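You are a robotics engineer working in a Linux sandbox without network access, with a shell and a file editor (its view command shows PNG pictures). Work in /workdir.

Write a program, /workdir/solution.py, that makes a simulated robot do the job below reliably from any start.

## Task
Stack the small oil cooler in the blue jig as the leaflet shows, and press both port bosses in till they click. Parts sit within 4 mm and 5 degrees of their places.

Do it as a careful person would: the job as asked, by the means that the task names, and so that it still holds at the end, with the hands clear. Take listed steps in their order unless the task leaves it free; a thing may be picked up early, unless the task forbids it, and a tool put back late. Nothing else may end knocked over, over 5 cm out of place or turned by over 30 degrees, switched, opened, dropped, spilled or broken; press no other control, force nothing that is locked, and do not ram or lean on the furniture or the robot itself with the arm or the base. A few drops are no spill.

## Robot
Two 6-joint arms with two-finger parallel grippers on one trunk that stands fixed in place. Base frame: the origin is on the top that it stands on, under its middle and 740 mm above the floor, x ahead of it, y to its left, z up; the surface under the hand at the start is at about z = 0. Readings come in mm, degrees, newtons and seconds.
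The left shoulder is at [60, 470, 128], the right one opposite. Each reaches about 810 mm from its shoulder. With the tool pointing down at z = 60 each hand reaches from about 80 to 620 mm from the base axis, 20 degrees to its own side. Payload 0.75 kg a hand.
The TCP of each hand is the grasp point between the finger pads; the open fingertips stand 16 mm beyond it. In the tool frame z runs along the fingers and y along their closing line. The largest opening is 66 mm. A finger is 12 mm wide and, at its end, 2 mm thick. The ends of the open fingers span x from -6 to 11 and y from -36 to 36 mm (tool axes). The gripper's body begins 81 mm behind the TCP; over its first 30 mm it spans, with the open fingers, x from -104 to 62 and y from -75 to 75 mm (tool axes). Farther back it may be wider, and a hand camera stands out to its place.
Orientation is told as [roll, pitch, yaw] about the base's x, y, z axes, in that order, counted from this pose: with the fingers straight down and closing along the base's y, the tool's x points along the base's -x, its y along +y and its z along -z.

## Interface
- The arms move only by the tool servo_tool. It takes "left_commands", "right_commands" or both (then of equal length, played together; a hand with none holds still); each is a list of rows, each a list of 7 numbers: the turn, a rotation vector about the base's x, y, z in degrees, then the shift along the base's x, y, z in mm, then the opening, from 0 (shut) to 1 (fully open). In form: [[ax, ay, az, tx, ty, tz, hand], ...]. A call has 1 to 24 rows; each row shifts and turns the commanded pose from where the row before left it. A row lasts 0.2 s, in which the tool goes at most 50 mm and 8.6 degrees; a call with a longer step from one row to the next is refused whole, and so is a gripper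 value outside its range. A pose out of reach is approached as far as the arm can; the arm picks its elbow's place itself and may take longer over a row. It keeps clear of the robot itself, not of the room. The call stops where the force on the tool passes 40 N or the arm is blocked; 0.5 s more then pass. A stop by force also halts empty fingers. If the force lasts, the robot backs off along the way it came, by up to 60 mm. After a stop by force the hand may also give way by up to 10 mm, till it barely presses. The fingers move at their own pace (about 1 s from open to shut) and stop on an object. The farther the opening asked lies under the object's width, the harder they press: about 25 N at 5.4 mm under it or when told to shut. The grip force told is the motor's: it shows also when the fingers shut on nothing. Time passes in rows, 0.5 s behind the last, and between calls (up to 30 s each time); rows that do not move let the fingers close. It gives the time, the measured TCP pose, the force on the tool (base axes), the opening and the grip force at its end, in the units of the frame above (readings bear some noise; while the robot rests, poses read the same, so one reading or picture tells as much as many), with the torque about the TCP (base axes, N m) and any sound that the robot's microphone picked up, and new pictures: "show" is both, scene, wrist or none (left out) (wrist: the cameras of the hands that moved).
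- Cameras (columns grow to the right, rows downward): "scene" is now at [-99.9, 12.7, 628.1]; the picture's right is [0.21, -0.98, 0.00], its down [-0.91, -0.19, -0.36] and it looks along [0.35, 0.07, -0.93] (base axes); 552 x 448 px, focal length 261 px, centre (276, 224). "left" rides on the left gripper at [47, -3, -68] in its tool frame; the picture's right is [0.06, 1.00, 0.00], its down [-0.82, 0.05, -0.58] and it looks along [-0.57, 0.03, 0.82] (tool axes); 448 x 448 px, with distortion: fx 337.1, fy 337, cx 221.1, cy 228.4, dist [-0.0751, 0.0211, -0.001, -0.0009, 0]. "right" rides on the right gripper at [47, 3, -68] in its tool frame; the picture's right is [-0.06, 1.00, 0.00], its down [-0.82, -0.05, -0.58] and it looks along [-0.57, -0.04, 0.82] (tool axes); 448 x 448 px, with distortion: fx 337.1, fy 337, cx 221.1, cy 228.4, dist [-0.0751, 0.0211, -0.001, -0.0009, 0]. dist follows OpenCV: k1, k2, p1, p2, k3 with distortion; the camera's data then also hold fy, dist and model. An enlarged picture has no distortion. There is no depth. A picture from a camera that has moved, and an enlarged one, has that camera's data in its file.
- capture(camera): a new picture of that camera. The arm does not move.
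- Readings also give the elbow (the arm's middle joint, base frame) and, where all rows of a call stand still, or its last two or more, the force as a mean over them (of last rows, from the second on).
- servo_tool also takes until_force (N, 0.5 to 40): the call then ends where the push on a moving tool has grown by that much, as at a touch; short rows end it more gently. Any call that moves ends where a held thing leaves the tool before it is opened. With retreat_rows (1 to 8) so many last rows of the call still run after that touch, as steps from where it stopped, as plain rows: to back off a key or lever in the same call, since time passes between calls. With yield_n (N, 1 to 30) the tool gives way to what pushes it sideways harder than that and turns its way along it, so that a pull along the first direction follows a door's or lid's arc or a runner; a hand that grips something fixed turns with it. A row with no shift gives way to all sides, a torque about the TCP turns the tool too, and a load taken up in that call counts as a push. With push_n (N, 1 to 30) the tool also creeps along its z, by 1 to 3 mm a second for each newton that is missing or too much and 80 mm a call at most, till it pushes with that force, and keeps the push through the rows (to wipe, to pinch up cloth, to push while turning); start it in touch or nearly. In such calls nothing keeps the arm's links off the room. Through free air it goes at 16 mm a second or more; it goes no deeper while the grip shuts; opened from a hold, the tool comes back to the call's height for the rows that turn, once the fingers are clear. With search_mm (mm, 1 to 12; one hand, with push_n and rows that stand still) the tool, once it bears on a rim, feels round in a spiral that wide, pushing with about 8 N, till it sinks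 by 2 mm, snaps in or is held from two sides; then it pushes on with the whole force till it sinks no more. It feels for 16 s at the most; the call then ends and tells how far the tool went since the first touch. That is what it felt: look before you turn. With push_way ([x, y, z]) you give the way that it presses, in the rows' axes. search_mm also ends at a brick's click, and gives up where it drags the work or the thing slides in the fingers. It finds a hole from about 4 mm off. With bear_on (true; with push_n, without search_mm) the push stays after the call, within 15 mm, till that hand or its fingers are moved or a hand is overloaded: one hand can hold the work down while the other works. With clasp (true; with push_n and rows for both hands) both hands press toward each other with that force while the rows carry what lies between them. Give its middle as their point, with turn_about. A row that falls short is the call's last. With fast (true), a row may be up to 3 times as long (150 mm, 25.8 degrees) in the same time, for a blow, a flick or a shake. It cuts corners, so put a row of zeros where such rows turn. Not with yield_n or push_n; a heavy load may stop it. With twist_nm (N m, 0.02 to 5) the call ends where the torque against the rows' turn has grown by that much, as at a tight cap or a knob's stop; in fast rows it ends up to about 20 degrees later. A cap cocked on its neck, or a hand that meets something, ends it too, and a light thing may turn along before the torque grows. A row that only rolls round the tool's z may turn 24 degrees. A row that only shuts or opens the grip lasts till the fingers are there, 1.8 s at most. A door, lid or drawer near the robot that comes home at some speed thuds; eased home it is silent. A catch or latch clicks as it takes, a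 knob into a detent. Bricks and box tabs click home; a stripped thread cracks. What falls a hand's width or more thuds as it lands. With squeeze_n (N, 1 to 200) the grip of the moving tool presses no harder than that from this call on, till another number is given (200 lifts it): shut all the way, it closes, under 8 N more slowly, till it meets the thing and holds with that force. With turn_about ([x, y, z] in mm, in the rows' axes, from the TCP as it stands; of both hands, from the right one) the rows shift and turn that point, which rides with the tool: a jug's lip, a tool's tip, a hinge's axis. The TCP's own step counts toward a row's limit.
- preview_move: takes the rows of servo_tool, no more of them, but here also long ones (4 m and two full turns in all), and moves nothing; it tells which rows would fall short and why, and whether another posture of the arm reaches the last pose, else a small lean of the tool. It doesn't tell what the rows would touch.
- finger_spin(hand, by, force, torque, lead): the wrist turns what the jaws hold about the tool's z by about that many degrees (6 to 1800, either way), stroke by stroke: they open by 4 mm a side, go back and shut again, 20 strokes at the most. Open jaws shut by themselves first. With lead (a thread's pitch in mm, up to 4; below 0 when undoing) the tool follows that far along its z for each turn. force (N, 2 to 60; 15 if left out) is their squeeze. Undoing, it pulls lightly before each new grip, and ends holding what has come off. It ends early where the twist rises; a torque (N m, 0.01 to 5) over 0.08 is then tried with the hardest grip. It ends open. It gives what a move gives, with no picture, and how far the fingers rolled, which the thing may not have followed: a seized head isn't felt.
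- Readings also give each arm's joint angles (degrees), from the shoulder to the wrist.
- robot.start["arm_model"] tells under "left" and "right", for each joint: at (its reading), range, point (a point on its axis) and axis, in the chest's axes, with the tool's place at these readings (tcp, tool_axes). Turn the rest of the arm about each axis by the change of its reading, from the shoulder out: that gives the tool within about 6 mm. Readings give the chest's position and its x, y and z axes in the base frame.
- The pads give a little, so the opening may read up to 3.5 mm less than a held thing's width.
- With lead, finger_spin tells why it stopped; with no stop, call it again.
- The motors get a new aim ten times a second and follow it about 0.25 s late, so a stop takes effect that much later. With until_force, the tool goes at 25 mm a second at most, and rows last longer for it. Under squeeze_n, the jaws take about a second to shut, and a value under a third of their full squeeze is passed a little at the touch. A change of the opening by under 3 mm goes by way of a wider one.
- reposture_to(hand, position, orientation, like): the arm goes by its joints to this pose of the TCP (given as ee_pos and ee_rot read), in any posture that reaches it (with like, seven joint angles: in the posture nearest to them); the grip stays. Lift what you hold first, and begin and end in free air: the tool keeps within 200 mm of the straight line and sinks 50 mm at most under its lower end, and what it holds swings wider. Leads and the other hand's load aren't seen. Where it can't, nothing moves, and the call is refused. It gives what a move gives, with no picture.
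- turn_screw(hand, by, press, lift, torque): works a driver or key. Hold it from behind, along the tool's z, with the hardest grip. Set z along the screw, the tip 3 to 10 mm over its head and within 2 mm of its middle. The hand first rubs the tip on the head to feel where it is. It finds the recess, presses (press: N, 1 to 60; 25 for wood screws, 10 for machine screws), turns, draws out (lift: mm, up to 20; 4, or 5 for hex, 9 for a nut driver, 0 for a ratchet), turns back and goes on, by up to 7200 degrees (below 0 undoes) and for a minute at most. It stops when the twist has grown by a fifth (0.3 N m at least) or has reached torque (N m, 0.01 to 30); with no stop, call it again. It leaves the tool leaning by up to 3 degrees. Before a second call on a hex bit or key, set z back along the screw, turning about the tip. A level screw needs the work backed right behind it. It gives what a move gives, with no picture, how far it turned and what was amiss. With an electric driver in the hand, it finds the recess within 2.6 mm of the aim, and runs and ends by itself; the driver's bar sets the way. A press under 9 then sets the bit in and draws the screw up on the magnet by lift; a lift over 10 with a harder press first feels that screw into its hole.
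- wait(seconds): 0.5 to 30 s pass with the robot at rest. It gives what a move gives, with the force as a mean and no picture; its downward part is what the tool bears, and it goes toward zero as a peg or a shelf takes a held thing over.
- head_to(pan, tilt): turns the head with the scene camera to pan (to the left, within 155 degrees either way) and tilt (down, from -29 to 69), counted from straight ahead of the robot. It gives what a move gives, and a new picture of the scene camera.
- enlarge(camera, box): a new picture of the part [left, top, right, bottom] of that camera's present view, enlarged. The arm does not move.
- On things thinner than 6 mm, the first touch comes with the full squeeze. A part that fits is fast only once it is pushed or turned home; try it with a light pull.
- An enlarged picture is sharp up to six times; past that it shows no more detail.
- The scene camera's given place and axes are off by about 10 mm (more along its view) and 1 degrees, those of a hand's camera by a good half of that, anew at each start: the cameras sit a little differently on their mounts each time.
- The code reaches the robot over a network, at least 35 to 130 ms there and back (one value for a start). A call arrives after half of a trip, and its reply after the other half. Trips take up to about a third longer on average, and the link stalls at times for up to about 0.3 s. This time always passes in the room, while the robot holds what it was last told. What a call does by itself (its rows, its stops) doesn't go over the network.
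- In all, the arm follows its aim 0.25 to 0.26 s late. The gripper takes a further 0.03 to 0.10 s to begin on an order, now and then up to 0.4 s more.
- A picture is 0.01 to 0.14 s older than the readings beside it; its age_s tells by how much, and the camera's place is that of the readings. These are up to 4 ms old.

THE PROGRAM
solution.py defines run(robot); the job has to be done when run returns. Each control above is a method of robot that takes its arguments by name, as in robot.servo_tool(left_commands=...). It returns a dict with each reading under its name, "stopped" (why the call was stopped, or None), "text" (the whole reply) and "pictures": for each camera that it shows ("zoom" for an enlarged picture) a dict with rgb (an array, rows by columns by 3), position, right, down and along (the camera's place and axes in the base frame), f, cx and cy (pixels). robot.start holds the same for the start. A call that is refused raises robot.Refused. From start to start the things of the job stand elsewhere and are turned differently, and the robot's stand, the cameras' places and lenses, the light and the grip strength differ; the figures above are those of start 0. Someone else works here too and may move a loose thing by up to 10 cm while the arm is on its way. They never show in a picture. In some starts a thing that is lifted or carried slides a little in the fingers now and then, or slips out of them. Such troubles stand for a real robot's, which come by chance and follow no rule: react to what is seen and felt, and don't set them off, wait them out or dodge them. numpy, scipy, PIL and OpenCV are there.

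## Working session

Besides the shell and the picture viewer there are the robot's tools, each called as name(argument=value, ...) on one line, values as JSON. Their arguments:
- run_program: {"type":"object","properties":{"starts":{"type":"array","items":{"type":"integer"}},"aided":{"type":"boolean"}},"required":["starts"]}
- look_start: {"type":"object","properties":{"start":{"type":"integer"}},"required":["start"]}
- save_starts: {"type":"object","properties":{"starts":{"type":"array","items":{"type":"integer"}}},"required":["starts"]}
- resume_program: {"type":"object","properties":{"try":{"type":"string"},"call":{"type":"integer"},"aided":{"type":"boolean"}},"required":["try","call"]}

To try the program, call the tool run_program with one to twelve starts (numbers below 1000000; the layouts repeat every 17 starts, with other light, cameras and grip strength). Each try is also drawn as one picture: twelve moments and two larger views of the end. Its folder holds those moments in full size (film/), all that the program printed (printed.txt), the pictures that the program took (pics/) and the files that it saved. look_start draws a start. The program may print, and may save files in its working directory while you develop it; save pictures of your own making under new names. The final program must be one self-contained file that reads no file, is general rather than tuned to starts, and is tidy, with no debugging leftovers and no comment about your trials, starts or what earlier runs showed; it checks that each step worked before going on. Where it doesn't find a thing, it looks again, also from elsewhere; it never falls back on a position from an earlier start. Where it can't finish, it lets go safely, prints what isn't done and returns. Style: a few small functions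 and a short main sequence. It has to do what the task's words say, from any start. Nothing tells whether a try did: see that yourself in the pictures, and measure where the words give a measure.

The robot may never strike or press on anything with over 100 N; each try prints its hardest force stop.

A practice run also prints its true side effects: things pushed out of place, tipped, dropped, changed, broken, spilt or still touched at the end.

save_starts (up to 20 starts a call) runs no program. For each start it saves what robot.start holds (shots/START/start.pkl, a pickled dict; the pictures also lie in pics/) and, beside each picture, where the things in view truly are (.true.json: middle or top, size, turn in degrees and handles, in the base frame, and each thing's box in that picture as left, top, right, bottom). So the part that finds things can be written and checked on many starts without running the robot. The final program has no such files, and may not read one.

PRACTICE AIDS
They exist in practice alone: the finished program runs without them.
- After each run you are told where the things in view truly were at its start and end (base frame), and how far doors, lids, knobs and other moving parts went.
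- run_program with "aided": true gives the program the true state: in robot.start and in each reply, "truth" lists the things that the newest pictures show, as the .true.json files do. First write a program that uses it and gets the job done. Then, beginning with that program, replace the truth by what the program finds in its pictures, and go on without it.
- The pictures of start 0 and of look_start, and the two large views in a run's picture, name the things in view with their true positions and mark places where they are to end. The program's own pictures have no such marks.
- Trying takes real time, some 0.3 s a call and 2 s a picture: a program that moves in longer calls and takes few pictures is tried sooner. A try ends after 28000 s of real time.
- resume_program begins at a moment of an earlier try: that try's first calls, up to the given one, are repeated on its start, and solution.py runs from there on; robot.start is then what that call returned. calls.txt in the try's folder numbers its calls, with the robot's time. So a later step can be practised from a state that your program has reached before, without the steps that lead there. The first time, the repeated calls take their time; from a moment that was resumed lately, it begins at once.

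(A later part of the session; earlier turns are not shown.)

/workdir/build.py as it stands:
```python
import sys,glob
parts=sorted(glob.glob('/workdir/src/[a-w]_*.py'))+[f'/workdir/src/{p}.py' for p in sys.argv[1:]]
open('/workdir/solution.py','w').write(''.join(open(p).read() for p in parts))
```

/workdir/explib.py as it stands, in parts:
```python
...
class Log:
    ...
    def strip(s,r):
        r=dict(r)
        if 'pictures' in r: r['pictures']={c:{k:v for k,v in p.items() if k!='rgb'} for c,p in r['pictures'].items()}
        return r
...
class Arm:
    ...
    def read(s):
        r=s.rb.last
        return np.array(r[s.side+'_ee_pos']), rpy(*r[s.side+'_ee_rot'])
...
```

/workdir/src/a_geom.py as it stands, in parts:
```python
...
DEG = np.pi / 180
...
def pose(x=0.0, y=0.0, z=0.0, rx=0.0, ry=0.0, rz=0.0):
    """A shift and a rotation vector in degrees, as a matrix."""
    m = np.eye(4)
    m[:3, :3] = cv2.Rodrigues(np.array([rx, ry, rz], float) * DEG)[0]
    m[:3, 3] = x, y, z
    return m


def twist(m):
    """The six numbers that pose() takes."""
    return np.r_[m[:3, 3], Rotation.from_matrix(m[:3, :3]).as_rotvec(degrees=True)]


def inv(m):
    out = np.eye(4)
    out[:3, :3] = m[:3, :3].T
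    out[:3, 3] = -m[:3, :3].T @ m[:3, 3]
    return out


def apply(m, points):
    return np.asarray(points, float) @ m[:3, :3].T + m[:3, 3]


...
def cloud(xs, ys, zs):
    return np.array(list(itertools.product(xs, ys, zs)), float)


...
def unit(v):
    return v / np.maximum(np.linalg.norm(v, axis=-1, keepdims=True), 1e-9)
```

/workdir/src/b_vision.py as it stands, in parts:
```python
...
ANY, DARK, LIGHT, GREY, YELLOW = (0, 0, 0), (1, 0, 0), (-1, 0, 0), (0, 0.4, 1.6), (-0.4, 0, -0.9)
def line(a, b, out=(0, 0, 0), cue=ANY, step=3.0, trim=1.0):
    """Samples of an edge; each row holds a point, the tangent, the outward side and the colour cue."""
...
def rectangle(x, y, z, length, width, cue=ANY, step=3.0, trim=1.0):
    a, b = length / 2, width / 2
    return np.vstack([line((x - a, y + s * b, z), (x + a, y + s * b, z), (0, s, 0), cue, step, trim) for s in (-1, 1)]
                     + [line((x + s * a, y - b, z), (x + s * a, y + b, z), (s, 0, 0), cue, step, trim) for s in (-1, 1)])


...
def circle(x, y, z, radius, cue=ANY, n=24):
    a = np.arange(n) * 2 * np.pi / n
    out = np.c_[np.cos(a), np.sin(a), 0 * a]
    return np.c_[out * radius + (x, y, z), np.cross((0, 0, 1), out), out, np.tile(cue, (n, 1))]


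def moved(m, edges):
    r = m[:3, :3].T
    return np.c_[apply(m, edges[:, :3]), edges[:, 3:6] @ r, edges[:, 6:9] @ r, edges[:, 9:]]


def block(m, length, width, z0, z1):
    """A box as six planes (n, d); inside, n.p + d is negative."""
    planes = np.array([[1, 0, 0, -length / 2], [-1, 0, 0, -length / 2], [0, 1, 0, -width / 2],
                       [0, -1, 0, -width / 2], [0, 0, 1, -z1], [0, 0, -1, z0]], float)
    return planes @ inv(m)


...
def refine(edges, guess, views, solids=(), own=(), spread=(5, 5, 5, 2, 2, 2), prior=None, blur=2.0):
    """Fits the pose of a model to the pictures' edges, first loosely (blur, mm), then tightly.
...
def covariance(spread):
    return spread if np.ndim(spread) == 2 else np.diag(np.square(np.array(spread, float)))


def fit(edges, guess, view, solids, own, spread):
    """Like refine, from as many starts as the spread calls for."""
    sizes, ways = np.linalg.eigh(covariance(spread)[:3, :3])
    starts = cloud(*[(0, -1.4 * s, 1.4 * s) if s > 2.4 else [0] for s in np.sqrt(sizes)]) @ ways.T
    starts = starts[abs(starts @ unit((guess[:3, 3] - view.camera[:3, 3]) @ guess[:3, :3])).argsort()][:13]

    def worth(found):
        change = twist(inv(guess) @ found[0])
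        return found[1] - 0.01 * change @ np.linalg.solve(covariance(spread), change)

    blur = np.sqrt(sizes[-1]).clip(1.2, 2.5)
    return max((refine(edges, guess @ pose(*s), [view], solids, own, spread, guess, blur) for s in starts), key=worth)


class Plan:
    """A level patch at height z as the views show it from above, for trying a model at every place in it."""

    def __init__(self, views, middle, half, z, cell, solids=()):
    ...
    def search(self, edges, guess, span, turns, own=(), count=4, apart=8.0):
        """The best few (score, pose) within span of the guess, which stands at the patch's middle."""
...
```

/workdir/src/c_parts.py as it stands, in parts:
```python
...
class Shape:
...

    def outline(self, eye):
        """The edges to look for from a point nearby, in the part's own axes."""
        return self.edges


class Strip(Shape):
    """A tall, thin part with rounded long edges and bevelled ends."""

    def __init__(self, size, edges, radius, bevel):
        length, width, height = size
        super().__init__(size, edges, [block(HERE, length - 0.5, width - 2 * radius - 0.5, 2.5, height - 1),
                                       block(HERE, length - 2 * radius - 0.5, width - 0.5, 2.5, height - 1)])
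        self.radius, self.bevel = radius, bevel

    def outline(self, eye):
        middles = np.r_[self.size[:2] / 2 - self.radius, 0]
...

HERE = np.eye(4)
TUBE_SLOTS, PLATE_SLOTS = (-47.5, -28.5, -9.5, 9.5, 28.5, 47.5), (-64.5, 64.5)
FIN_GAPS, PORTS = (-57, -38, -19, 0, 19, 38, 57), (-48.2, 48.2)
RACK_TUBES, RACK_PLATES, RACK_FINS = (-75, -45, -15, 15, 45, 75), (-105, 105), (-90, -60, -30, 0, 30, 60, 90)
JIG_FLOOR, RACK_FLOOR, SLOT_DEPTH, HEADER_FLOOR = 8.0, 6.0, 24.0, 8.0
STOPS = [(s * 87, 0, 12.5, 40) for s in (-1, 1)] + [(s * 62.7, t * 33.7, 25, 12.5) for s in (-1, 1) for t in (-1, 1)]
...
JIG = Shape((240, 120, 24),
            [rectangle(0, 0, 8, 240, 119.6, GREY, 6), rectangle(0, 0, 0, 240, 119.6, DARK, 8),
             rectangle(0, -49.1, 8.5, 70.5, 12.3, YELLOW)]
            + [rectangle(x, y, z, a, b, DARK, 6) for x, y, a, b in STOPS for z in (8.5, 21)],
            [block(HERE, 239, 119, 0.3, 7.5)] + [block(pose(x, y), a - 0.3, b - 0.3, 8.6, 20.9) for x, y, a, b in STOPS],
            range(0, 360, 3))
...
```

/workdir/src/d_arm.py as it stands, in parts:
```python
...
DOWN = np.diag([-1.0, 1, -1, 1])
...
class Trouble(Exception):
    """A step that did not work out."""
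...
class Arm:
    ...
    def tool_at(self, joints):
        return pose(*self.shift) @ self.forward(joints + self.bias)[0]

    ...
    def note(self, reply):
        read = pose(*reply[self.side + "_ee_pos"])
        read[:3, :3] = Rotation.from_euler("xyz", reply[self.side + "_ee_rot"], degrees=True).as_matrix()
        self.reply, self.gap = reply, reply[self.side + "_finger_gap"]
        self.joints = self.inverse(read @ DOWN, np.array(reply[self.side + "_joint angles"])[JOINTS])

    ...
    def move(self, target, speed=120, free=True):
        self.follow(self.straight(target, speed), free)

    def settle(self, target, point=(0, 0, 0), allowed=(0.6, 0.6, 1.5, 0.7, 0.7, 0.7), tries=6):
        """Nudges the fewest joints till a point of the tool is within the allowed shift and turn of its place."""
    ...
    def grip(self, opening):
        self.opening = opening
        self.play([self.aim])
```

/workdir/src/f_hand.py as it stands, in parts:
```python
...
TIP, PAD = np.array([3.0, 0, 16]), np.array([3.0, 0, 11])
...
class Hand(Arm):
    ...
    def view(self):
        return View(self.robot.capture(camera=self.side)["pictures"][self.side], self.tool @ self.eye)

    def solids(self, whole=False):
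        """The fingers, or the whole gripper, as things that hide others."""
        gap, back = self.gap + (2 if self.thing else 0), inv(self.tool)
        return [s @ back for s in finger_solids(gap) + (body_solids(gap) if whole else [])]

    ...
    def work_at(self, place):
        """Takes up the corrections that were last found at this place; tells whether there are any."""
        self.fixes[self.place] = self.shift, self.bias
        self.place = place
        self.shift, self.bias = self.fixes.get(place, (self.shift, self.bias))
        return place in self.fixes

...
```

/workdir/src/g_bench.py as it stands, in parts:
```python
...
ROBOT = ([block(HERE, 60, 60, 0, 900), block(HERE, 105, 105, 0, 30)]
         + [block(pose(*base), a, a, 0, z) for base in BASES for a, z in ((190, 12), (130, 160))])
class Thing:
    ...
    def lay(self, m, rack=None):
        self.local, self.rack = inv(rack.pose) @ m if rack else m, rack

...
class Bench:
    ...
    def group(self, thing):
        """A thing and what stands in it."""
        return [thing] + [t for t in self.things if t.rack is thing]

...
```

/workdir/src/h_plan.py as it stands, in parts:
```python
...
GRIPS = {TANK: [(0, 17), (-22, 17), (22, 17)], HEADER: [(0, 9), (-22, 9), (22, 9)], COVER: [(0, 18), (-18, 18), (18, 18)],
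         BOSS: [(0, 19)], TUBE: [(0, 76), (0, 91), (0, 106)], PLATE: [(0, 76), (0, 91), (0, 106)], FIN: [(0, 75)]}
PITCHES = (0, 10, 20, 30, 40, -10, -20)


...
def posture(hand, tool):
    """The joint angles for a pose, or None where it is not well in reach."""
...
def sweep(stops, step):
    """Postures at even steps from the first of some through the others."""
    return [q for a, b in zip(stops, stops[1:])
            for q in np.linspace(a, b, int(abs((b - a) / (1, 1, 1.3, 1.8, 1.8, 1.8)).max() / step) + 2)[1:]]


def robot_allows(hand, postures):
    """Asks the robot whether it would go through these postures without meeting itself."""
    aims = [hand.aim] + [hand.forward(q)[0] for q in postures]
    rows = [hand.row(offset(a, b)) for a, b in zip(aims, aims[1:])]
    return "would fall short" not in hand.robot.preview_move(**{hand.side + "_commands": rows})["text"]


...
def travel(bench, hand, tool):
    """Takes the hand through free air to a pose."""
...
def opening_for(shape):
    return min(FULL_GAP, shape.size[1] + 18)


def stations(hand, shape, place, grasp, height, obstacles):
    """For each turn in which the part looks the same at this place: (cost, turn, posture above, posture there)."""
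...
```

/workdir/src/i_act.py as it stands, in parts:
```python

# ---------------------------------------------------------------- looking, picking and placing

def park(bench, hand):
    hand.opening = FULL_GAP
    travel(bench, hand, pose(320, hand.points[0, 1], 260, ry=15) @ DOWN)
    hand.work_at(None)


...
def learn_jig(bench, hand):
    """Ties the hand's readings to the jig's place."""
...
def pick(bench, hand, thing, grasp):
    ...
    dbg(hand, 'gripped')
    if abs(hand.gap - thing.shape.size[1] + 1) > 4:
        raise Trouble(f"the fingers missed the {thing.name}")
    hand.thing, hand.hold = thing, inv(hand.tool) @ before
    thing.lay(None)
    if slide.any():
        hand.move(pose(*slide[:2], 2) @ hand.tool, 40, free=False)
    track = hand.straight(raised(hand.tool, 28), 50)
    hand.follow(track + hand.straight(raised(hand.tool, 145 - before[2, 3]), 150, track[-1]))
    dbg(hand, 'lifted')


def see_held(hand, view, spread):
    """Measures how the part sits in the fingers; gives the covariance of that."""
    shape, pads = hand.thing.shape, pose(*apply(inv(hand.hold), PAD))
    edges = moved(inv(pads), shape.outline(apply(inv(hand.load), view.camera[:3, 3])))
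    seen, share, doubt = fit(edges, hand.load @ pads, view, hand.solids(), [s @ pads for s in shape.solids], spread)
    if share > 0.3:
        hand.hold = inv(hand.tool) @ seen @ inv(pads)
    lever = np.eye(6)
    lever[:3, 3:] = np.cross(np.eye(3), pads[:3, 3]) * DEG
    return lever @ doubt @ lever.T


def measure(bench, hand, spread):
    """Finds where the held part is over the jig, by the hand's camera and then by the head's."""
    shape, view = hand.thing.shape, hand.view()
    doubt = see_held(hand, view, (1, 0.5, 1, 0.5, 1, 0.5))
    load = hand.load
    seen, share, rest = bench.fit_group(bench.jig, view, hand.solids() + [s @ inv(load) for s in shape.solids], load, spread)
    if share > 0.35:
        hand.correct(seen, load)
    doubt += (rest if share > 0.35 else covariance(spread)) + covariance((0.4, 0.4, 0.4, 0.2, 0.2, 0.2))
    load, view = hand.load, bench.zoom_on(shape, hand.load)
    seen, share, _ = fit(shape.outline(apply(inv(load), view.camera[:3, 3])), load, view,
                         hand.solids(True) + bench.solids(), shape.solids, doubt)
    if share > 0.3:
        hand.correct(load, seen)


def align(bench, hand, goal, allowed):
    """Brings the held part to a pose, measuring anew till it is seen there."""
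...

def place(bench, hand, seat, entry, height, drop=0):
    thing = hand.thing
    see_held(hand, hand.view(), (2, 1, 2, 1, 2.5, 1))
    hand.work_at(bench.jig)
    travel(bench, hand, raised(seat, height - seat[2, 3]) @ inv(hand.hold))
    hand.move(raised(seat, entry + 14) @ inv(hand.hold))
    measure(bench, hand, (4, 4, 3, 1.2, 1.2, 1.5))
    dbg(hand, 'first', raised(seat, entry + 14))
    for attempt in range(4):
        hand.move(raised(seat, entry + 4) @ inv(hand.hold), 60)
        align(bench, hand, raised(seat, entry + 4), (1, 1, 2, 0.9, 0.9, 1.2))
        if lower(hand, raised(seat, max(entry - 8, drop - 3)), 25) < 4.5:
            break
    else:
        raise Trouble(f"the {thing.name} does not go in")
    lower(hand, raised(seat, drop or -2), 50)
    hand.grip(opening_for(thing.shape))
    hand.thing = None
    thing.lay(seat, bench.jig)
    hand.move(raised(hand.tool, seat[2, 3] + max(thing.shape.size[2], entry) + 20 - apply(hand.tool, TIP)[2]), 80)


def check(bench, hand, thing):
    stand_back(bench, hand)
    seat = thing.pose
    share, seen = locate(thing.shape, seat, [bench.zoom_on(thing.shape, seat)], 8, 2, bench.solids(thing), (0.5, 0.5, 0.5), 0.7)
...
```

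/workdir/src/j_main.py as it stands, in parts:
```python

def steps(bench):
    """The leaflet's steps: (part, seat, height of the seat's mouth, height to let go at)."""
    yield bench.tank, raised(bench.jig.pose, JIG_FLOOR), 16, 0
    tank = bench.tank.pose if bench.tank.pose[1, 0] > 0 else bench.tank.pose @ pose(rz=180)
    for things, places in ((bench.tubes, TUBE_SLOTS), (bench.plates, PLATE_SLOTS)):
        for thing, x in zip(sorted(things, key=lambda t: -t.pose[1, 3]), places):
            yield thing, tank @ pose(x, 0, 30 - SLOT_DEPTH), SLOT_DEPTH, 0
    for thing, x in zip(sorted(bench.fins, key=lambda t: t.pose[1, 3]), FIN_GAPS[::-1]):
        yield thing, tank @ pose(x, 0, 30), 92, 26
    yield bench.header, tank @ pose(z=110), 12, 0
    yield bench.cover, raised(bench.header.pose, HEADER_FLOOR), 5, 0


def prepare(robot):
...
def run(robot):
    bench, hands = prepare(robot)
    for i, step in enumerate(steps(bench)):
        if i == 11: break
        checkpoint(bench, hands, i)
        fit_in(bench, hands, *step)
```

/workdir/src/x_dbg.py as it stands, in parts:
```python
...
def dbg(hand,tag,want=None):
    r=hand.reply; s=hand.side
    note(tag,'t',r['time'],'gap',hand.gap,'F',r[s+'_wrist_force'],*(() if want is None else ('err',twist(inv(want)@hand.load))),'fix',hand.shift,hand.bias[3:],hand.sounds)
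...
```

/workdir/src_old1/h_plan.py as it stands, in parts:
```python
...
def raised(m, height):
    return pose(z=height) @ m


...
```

```bash
cd /workdir; cat > ed.py <<'EOF'
def sub(f,a,b,n=1):
    p='/workdir/src/'+f; s=open(p).read(); assert a in s,(f,a); open(p,'w').write(s.replace(a,b,n))
def swap(f,name,new):
    """replace a def (top-level or method) by new text"""
    import re
    p='/workdir/src/'+f; s=open(p).read()
    m=re.search(r'^( *)def '+name+r'\(',s,re.M); assert m,(f,name); ind=len(m.group(1))
    lines=s[m.start():].split('\n'); k=1
    while k<len(lines) and (not lines[k].strip() or len(lines[k])-len(lines[k].lstrip())>ind): k+=1
    while not lines[k-1].strip(): k-=1
    open(p,'w').write(s[:m.start()]+'\n'.join(([new.strip('\n')] if new.strip() else [])+lines[k if new.strip() else k+(1 if ind else 2):]))
EOF
python3 - <<'EOF'
from ed import *
s=open('src/c_parts.py').read(); i=s.index('    def outline(self, eye):\n        middles'); j=s.index('HERE = np.eye(4)')
open('src/c_parts.py','w').write(s[:i]+'''    def outline(self, eye):
        height, middles = self.size[2], np.r_[self.size[:2] / 2 - self.radius, 0]
        rim = np.vstack([rectangle(0, 0, 0, *self.size[:2], ANY, 2, self.radius), circle(0, 0, 0, self.radius, ANY, 16)[1::2]])
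        rim[-8:, :3] += np.sign(rim[-8:, 6:9]) * middles
        facing = np.sum(rim[:, 6:9] * (eye - rim[:, :3]), 1)
        bottom, top, shoulder = rim.copy(), rim.copy(), np.array([0, 0, 2.3 * self.bevel])
        bottom[:, :3] += np.where(facing[:, None] < 0.43 * eye[2], shoulder, -self.bevel * rim[:, 6:9])
        top[:, :3] += (0, 0, height) - np.where(facing[:, None] > 0.43 * (height - eye[2]), shoulder, self.bevel * rim[:, 6:9])
        sides = [line(middle + self.radius * out + (0, 0, 3), middle + self.radius * out + (0, 0, height - 3), out)
                 for middle in cloud((-1, 1), (-1, 1), [0]) * middles
                 for out in unit(np.cross(eye - middle, [(0, 0, 1), (0, 0, -1)])) if (out * middle >= 0).all()]
        return np.vstack([self.edges, bottom[facing > 0], top, *sides])


'''+s[j:])
sub('c_parts.py','''[block(HERE, length - 0.5, width - 2 * radius - 0.5, 2.5, height - 1),
                                       block(HERE, length - 2 * radius - 0.5, width - 0.5, 2.5, height - 1)])''','''[block(HERE, length - 0.5, width - 2 * radius - 0.5, 2.5, height - 2.5),
                                       block(HERE, length - 2 * radius - 0.5, width - 0.5, 2.5, height - 2.5)])''')
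sub('c_parts.py','8.0, 6.0, 24.0, 8.0','10.0, 6.0, 22.0, 8.0')
sub('c_parts.py','''[rectangle(0, 0, 8, 240, 119.6, GREY, 6), rectangle(0, 0, 0, 240, 119.6, DARK, 8),
             rectangle(0, -49.1, 8.5, 70.5, 12.3, YELLOW)]
            + [rectangle(x, y, z, a, b, DARK, 6) for x, y, a, b in STOPS for z in (8.5, 21)],
            [block(HERE, 239, 119, 0.3, 7.5)] + [block(pose(x, y), a - 0.3, b - 0.3, 8.6, 20.9) for x, y, a, b in STOPS],''','''[rectangle(0, 0, 9.5, 240, 119.6, GREY, 6), rectangle(0, 0, 1, 240, 119.6, DARK, 8),
             rectangle(0, -49.1, 10.1, 70.5, 12.3, YELLOW)]
            + [rectangle(x, y, z, a, b, DARK, 6) for x, y, a, b in STOPS for z in (10.1, 22.6)],
            [block(HERE, 239, 119, 1.3, 9)] + [block(pose(x, y), a - 0.3, b - 0.3, 10.2, 22.5) for x, y, a, b in STOPS],''')
swap('b_vision.py','fit','''
def fit(edges, guess, view, solids, own, spread):
    """Like refine, from as many starts as the spread calls for."""
    spread = covariance(spread)
    sizes, ways = np.linalg.eigh(spread[:3, :3])
    shifts = cloud(*[(0, -1.4 * s, 1.4 * s) if s > 2.4 else [0] for s in np.sqrt(sizes)]) @ ways.T
    shifts = shifts[abs(shifts @ unit((guess[:3, 3] - view.camera[:3, 3]) @ guess[:3, :3])).argsort()][:13]
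    turns = cloud(*[s * np.arange(-2, 3) if s > 4 else [0] for s in np.sqrt(np.diag(spread)[3:])])

    def worth(found):
        change = twist(inv(guess) @ found[0])
        return found[1] - 0.01 * change @ np.linalg.solve(spread, change)

    blur = np.sqrt(sizes[-1]).clip(1.2, 2.5)
    return max((refine(edges, guess @ pose(*shift, *turn), [view], solids, own, spread, guess, blur)
                for shift in shifts for turn in turns), key=worth)
''')
swap('h_plan.py','choose','''
def choose(bench, hands, things, seat):
    """Picks one of some like parts, and the hand and the grasp by which it gets to a seat.

    Gives these, the part's turn in the seat, and a height from which it can come down there.
    """
    shape, near = things[0].shape, [t for t in bench.group(bench.jig) if t not in things]
    height = max([t.pose[2, 3] + t.shape.size[2] for t in near] + [seat[2, 3]]) + 18
    ways = []
    for hand, pitch, (rank, (x, z)) in itertools.product(hands, PITCHES, enumerate(GRIPS[shape])):
        grasp = pose(x, 0, z, ry=-pitch) @ DOWN @ pose(*-PAD)
        ends = stations(hand, shape, seat, grasp, height, ROBOT + bench.solids())
        for thing in things if ends else []:
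            starts = stations(hand, shape, thing.pose, grasp, CARRY, ROBOT + bench.solids(thing))
            cost = abs(pitch - 4) * 0.6 + 4 * rank + 5 * (hand.place is None)
            ways += [(cost + a[0] + b[0], thing, hand, grasp, a, b) for a in starts for b in ends]
    for _, thing, hand, grasp, (_, turn, *start), (_, end_turn, *end) in sorted(ways, key=lambda way: way[0])[:80]:
        tool = hand.tool_at(start[1])
        around = [posture(hand, pose(x, y, -8) @ tool) for x, y in ((14, 0), (0, 14), (-14, 0), (0, -14))]
        if all(q is not None for q in around) and robot_allows(
                hand, sweep([hand.joints, start[0]], 30) + around + sweep([start[1], start[0], *end], 30)):
            thing.local = thing.local @ pose(rz=turn)
            return thing, hand, grasp, end_turn, height
    raise Trouble(f"no hand can take the {things[0].name} to its place")
''')
sub('h_plan.py','PITCHES = (0, 10, 20, 30, 40, -10, -20)','PITCHES = (0, 10, 20, 30, 40, -10, -20)\nCARRY = 145.0')
sub('i_act.py','145 - before','CARRY - before')
swap('i_act.py','see_held','''
def see_held(hand, view, *spreads):
    """Measures how the part sits in the fingers, by wider searches where the first fits badly; gives the covariance."""
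    shape, pads = hand.thing.shape, pose(*apply(inv(hand.hold), PAD))
    edges = moved(inv(pads), shape.outline(apply(inv(hand.load), view.camera[:3, 3])))
    guess, best = hand.load @ pads, (None, 0.25, covariance(spreads[0]))
    for spread in spreads:
        found = fit(edges, guess, view, hand.solids(), [s @ pads for s in shape.solids], spread) if best[1] < 0.75 else best
        if found[1] > best[1] + 0.06:
            best, hand.hold = found, inv(hand.tool) @ found[0] @ inv(pads)
    lever = np.eye(6)
    lever[:3, 3:] = np.cross(np.eye(3), pads[:3, 3]) * DEG
    return lever @ best[2] @ lever.T
''')
sub('i_act.py','''def measure(bench, hand, spread):''','''def measure(bench, hand, spread, slips=()):''')
sub('i_act.py','see_held(hand, view, (1, 0.5, 1, 0.5, 1, 0.5))','see_held(hand, view, (1, 0.5, 1, 0.5, 1, 0.5), *slips)')
sub('i_act.py','''# ---------------------------------------------------------------- looking, picking and placing
''','''# ---------------------------------------------------------------- looking, picking and placing

SLIPS = (2, 1, 2.3, 1, 5, 9), (4, 1, 5, 1, 3, 3)      # how far a part may turn, or slide, in the fingers

''')
swap('i_act.py','lower','''
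def lower(hand, seat, height, speed):
    """Lowers the held part to a height over its seat; gives the height that it has got to."""
    hand.move(raised(seat, height) @ inv(hand.hold), speed, free=False)
    dbg(hand, f'lowered {height}', seat)
    return (hand.load - seat)[2, 3]
''')
swap('i_act.py','place','''
def place(bench, hand, seat, entry, height, drop=0):
    thing = hand.thing
    see_held(hand, hand.view(), (2, 1, 2, 1, 2.5, 1))
    hand.work_at(bench.jig)
    above = raised(seat, height - seat[2, 3])
    travel(bench, hand, above @ inv(hand.hold))
    see_held(hand, hand.view(), (1, 0.5, 1, 0.5, 1, 0.5), *SLIPS)
    hand.settle(above @ inv(hand.hold), hand.hold[:3, 3], (2.5, 2.5, 4, 2, 2, 2))
    for attempt in range(4):
        hand.move(raised(seat, entry + 14) @ inv(hand.hold))
        measure(bench, hand, (4, 4, 3, 1.2, 1.2, 1.5), SLIPS if attempt else ())
        dbg(hand, 'first', raised(seat, entry + 14))
        hand.move(raised(seat, entry + 4) @ inv(hand.hold), 60)
        align(bench, hand, raised(seat, entry + 4), (1, 1, 2, 0.9, 0.9, 1.2))
        if any(lower(hand, seat, entry - depth, 25) < max(entry - 4, 2) for depth in (8, 14)):
            break
    else:
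        raise Trouble(f"the {thing.name} does not go in")
    lower(hand, seat, drop or -2, 50)
    hand.grip(opening_for(thing.shape))
    hand.thing = None
    thing.lay(seat, bench.jig)
    hand.move(raised(hand.tool, seat[2, 3] + max(thing.shape.size[2], entry) + 20 - apply(hand.tool, TIP)[2]), 80)
''')
swap('i_act.py','fit_in','''
def fit_in(bench, hands, things, seat, entry, drop=0):
    things = sorted([t for t in things if t.rack is not bench.jig], key=lambda t: t.pose[1, 3])
    thing, hand, grasp, turn, height = choose(bench, hands, things[::max(1, len(things) - 1)], raised(seat, drop))
    note('==', thing.name, hand.side, -twist(grasp @ DOWN)[4].round(), apply(grasp, PAD), turn, height)
    for other in hands:
        if other is not hand and other.place:
            park(bench, other)
    if bench.jig not in hand.fixes and hand.place is not bench.jig:
        learn_jig(bench, hand)
    pick(bench, hand, thing, grasp)
    place(bench, hand, seat @ pose(rz=turn), entry, height, drop)
    check(bench, hand, thing)
''')
swap('j_main.py','steps','''
def steps(bench):
    """The leaflet's steps: (parts to take from, seat, height of the seat's mouth, height to let go at)."""
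    yield [bench.tank], raised(bench.jig.pose, JIG_FLOOR), 16, 0
    tank = bench.tank.pose if bench.tank.pose[1, 0] > 0 else bench.tank.pose @ pose(rz=180)
    for things, places in ((bench.tubes, TUBE_SLOTS), (bench.plates, PLATE_SLOTS)):
        for x in places:
            yield things, tank @ pose(x, 0, 30 - SLOT_DEPTH), SLOT_DEPTH, 0
    for x in FIN_GAPS[::-1]:
        yield bench.fins, tank @ pose(x, 0, 30), 94, 28
    yield [bench.header], tank @ pose(z=110), 14, 0
    yield [bench.cover], raised(bench.header.pose, HEADER_FLOOR), 5, 0
''')
sub('j_main.py','if i == 11: break','if i == 12: break')
EOF
python3 build.py x_dbg
```

```text
(no output)
```

run_program(starts=[15,14,8,2])

```text
start 15: the program ran to its end; ended at 434 s after 332 calls; force stops 0; side effects: stack side1 is still touched; picture: runs/017_start15/film.png
truly, at the start (base frame, mm): lower tank middle [93.0, 170.0, 15.0], turned -146.0 degrees; flat tube middle [301.0, 382.0, 64.0], turned -86.0 degrees; flat tube middle [303.0, 352.0, 64.0], turned -86.0 degrees; flat tube middle [305.0, 322.0, 64.0], turned -86.0 degrees; flat tube middle [307.0, 292.0, 64.0], turned -86.0 degrees; flat tube middle [309.0, 262.0, 64.0], turned -86.0 degrees; flat tube middle [311.0, 232.0, 64.0], turned -86.0 degrees; side plate middle [299.0, 409.0, 64.0], turned -86.0 degrees; side plate middle [313.0, 200.0, 64.0], turned -86.0 degrees; fin strip middle [267.0, -176.0, 46.0], turned -77.0 degrees; fin strip middle [274.0, -206.0, 46.0], turned -77.0 degrees; fin strip middle [280.0, -235.0, 46.0], turned -77.0 degrees; fin strip middle [287.0, -264.0, 46.0], turned -77.0 degrees; fin strip middle [293.0, -293.0, 46.0], turned -77.0 degrees; fin strip middle [300.0, -323.0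, 46.0], turned -77.0 degrees; fin strip middle [306.0, -352.0, 46.0], turned -77.0 degrees
truly, at the end (base frame, mm): lower tank middle [170.0, 0.0, 25.0], turned -90.0 degrees; flat tube middle [169.0, 48.0, 76.0], turned -90.0 degrees; flat tube middle [169.0, 29.0, 76.0], turned -90.0 degrees; flat tube middle [169.0, 10.0, 76.0], turned -90.0 degrees; flat tube middle [169.0, -9.0, 76.0], turned -90.0 degrees; flat tube middle [169.0, -28.0, 76.0], turned -90.0 degrees; flat tube middle [170.0, -47.0, 76.0], turned -90.0 degrees; side plate middle [299.0, 409.0, 64.0], turned -86.0 degrees; side plate middle [169.0, -72.0, 98.0], turned -87.0 degrees; fin strip middle [267.0, -176.0, 46.0], turned -77.0 degrees; fin strip middle [274.0, -206.0, 46.0], turned -77.0 degrees; fin strip middle [280.0, -235.0, 46.0], turned -77.0 degrees; fin strip middle [287.0, -264.0, 46.0], turned -77.0 degrees; fin strip middle [293.0, -293.0, 46.0], turned -77.0 degrees; fin strip middle [300.0, -323.0, 46.0], turned -77.0 degrees; fin strip middle [306.0, -352.0, 46.0], turned -77.0 degrees
ine 1116, in fit_in
    place(bench, hand, seat @ pose(rz=turn), entry, height, drop)
    ~~~~~^^^^^^^^^^^^^^^^^^^^^^^^^^^^^^^^^^^^^^^^^^^^^^^^^^^^^^^^
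  File "solution.py", line 1089, in place
    raise Trouble(f"the {thing.name} does not go in")
<run_path>.Trouble: the side plate 1 does not go in

start 14: the program ran to its end; ended at 179 s after 121 calls; force stops 0; side effects: stack tube5 is still touched; picture: runs/017_start14/film.png
truly, at the start (base frame, mm): lower tank middle [119.0, 310.0, 15.0], turned 74.0 degrees; flat tube middle [306.0, 195.0, 64.0], turned -91.0 degrees; flat tube middle [305.0, 165.0, 64.0], turned -91.0 degrees; flat tube middle [304.0, 135.0, 64.0], turned -91.0 degrees; flat tube middle [304.0, 105.0, 64.0], turned -91.0 degrees; flat tube middle [303.0, 75.0, 64.0], turned -91.0 degrees; flat tube middle [302.0, 45.0, 64.0], turned -91.0 degrees; side plate middle [307.0, 223.0, 64.0], turned -91.0 degrees; side plate middle [301.0, 13.0, 64.0], turned -91.0 degrees; fin strip middle [245.0, -290.0, 46.0], turned -90.0 degrees; fin strip middle [245.0, -320.0, 46.0], turned -90.0 degrees; fin strip middle [245.0, -350.0, 46.0], turned -90.0 degrees; fin strip middle [245.0, -380.0, 46.0], turned -90.0 degrees; fin strip middle [245.0, -410.0, 46.0], turned -90.0 degrees; fin strip middle [245.0, -440.0, 46.0], turned -90.0 degrees; fin strip middle [245.0, -470.0, 46.0], turned -90.0 degrees
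truly, at the end (base frame, mm): lower tank middle [170.0, -99.0, 25.0], turned -90.0 degrees; flat tube middle [170.0, -147.0, 76.0], turned -90.0 degrees; flat tube middle [305.0, 165.0, 64.0], turned -91.0 degrees; flat tube middle [304.0, 135.0, 64.0], turned -91.0 degrees; flat tube middle [304.0, 105.0, 64.0], turned -91.0 degrees; flat tube middle [303.0, 75.0, 64.0], turned -91.0 degrees; flat tube middle [304.0, 45.0, 199.0], turned -92.0 degrees; side plate middle [307.0, 223.0, 64.0], turned -91.0 degrees; side plate middle [301.0, 13.0, 64.0], turned -91.0 degrees; fin strip middle [245.0, -290.0, 46.0], turned -90.0 degrees; fin strip middle [245.0, -320.0, 46.0], turned -90.0 degrees; fin strip middle [245.0, -350.0, 46.0], turned -90.0 degrees; fin strip middle [245.0, -380.0, 46.0], turned -90.0 degrees; fin strip middle [245.0, -410.0, 46.0], turned -90.0 degrees; fin strip middle [245.0, -440.0, 46.0], turned -90.0 degrees; fin strip middle [245.0, -470.0, 46.0], turned -90.0 degrees
^^^^^^^^^
  File "solution.py", line 1077, in place
    travel(bench, hand, above @ inv(hand.hold))
    ~~~~~~^^^^^^^^^^^^^^^^^^^^^^^^^^^^^^^^^^^^^
  File "solution.py", line 885, in travel
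    raise Trouble(f"the {hand.side} arm has no way there")
<run_path>.Trouble: the right arm has no way there

start 8: the program ran to its end; ended at 439 s after 317 calls; force stops 0; side effects: stack fin0 is still touched; picture: runs/017_start8/film.png
truly, at the start (base frame, mm): lower tank middle [82.0, 213.0, 15.0], turned -21.0 degrees; flat tube middle [304.0, 291.0, 64.0], turned -92.0 degrees; flat tube middle [303.0, 261.0, 64.0], turned -92.0 degrees; flat tube middle [302.0, 231.0, 64.0], turned -92.0 degrees; flat tube middle [301.0, 202.0, 64.0], turned -92.0 degrees; flat tube middle [299.0, 172.0, 64.0], turned -92.0 degrees; flat tube middle [298.0, 142.0, 64.0], turned -92.0 degrees; side plate middle [305.0, 319.0, 64.0], turned -92.0 degrees; side plate middle [297.0, 110.0, 64.0], turned -92.0 degrees; fin strip middle [317.0, -162.0, 46.0], turned -93.0 degrees; fin strip middle [316.0, -192.0, 46.0], turned -93.0 degrees; fin strip middle [314.0, -222.0, 46.0], turned -93.0 degrees; fin strip middle [313.0, -252.0, 46.0], turned -93.0 degrees; fin strip middle [311.0, -282.0, 46.0], turned -93.0 degrees; fin strip middle [310.0, -312.0, 46.0], turned -93.0 degrees; fin strip middle [308.0, -342.0, 46.0], turned -93.0 degrees
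truly, at the end (base frame, mm): lower tank middle [170.0, 0.0, 25.0], turned -90.0 degrees; flat tube middle [170.0, 47.0, 76.0], turned -90.0 degrees; flat tube middle [170.0, 28.0, 76.0], turned -90.0 degrees; flat tube middle [170.0, 9.0, 76.0], turned -90.0 degrees; flat tube middle [170.0, -10.0, 76.0], turned -90.0 degrees; flat tube middle [170.0, -29.0, 76.0], turned -90.0 degrees; flat tube middle [170.0, -48.0, 76.0], turned -90.0 degrees; side plate middle [170.0, 64.0, 76.0], turned -90.0 degrees; side plate middle [170.0, -65.0, 76.0], turned -91.0 degrees; fin strip middle [319.0, -158.0, 184.0], turned -93.0 degrees; fin strip middle [316.0, -192.0, 46.0], turned -93.0 degrees; fin strip middle [314.0, -222.0, 46.0], turned -93.0 degrees; fin strip middle [313.0, -252.0, 46.0], turned -93.0 degrees; fin strip middle [311.0, -281.0, 46.0], turned -93.0 degrees; fin strip middle [310.0, -311.0, 46.0], turned -93.0 degrees; fin strip middle [308.0, -341.0, 46.0], turned -93.0 degrees
^^^^^^^^^
  File "solution.py", line 1077, in place
    travel(bench, hand, above @ inv(hand.hold))
    ~~~~~~^^^^^^^^^^^^^^^^^^^^^^^^^^^^^^^^^^^^^
  File "solution.py", line 885, in travel
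    raise Trouble(f"the {hand.side} arm has no way there")
<run_path>.Trouble: the right arm has no way there

start 2: the program ran to its end; ended at 495 s after 325 calls; force stops 0; side effects: none; picture: runs/017_start2/film.png
truly, at the start (base frame, mm): lower tank middle [13.0, 155.0, 15.0], turned 177.0 degrees; flat tube middle [160.0, 310.0, 64.0], turned -90.0 degrees; flat tube middle [160.0, 280.0, 64.0], turned -90.0 degrees; flat tube middle [160.0, 250.0, 64.0], turned -90.0 degrees; flat tube middle [161.0, 220.0, 64.0], turned -90.0 degrees; flat tube middle [161.0, 190.0, 64.0], turned -90.0 degrees; flat tube middle [161.0, 160.0, 64.0], turned -90.0 degrees; side plate middle [160.0, 338.0, 64.0], turned -90.0 degrees; side plate middle [161.0, 128.0, 64.0], turned -90.0 degrees; fin strip middle [215.0, -284.0, 46.0], turned -93.0 degrees; fin strip middle [213.0, -314.0, 46.0], turned -93.0 degrees; fin strip middle [212.0, -344.0, 46.0], turned -93.0 degrees; fin strip middle [210.0, -374.0, 46.0], turned -93.0 degrees; fin strip middle [209.0, -404.0, 46.0], turned -93.0 degrees; fin strip middle [207.0, -434.0, 46.0], turned -93.0 degrees; fin strip middle [205.0, -464.0, 46.0], turned -93.0 degrees
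truly, at the end (base frame, mm): lower tank middle [120.0, -50.0, 25.0], turned -90.0 degrees; flat tube middle [119.0, -3.0, 76.0], turned -91.0 degrees; flat tube middle [120.0, -22.0, 76.0], turned -91.0 degrees; flat tube middle [119.0, -41.0, 76.0], turned -91.0 degrees; flat tube middle [120.0, -60.0, 76.0], turned -90.0 degrees; flat tube middle [120.0, -79.0, 76.0], turned -90.0 degrees; flat tube middle [119.0, -98.0, 76.0], turned -90.0 degrees; side plate middle [120.0, 14.0, 76.0], turned 90.0 degrees; side plate middle [119.0, -116.0, 76.0], turned -90.0 degrees; fin strip middle [215.0, -284.0, 46.0], turned -93.0 degrees; fin strip middle [213.0, -314.0, 46.0], turned -93.0 degrees; fin strip middle [212.0, -344.0, 46.0], turned -93.0 degrees; fin strip middle [210.0, -374.0, 46.0], turned -93.0 degrees; fin strip middle [209.0, -404.0, 46.0], turned -93.0 degrees; fin strip middle [207.0, -434.0, 46.0], turned -93.0 degrees; fin strip middle [205.0, -464.0, 46.0], turned -93.0 degrees
p))
                                       ~~~~~~^^^^^^^^^^^^^^^^^^^^^^^^^^^^^^^^^^^^^^^^^^^^^^^^^^^^^^^^^^^^^^^^^^^^^
  File "solution.py", line 928, in choose
    raise Trouble(f"no hand can take the {things[0].name} to its place")
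<run_path>.Trouble: no hand can take the fin strip 1 to its place
```

```bash
cd /workdir; ls; wc -l src/*; ls runs
```

```text
__pycache__
build.py
dev.py
ed.py
explib.py
fits.py
kin.py
mont.py
pics
runs
shots
solution.py
src
src_old1
start0
tmp
   57 src/a_geom.py
  245 src/b_vision.py
   93 src/c_parts.py
  177 src/d_arm.py
   43 src/e_find.py
   81 src/f_hand.py
  121 src/g_bench.py
  111 src/h_plan.py
  189 src/i_act.py
   30 src/j_main.py
   20 src/x_ctl.py
   50 src/x_dbg.py
   37 src/x_exp.py
 1254 total
003_start1
004_start1
005_start1
005_start18
006_start0
006_start10
006_start11
006_start12
006_start2
006_start3
006_start4
006_start5
006_start6
006_start7
006_start8
006_start9
007_start1
007_start13
007_start14
007_start15
007_start16
008_start1
008_start8
009_start1
009_start8
010_start8
011_start1
012_start1
012_start14
013_start0
013_start14
014_start15
014_start16
014_start9
015_start15
016_start14
016_start15
017_start14
017_start15
017_start2
017_start8
```

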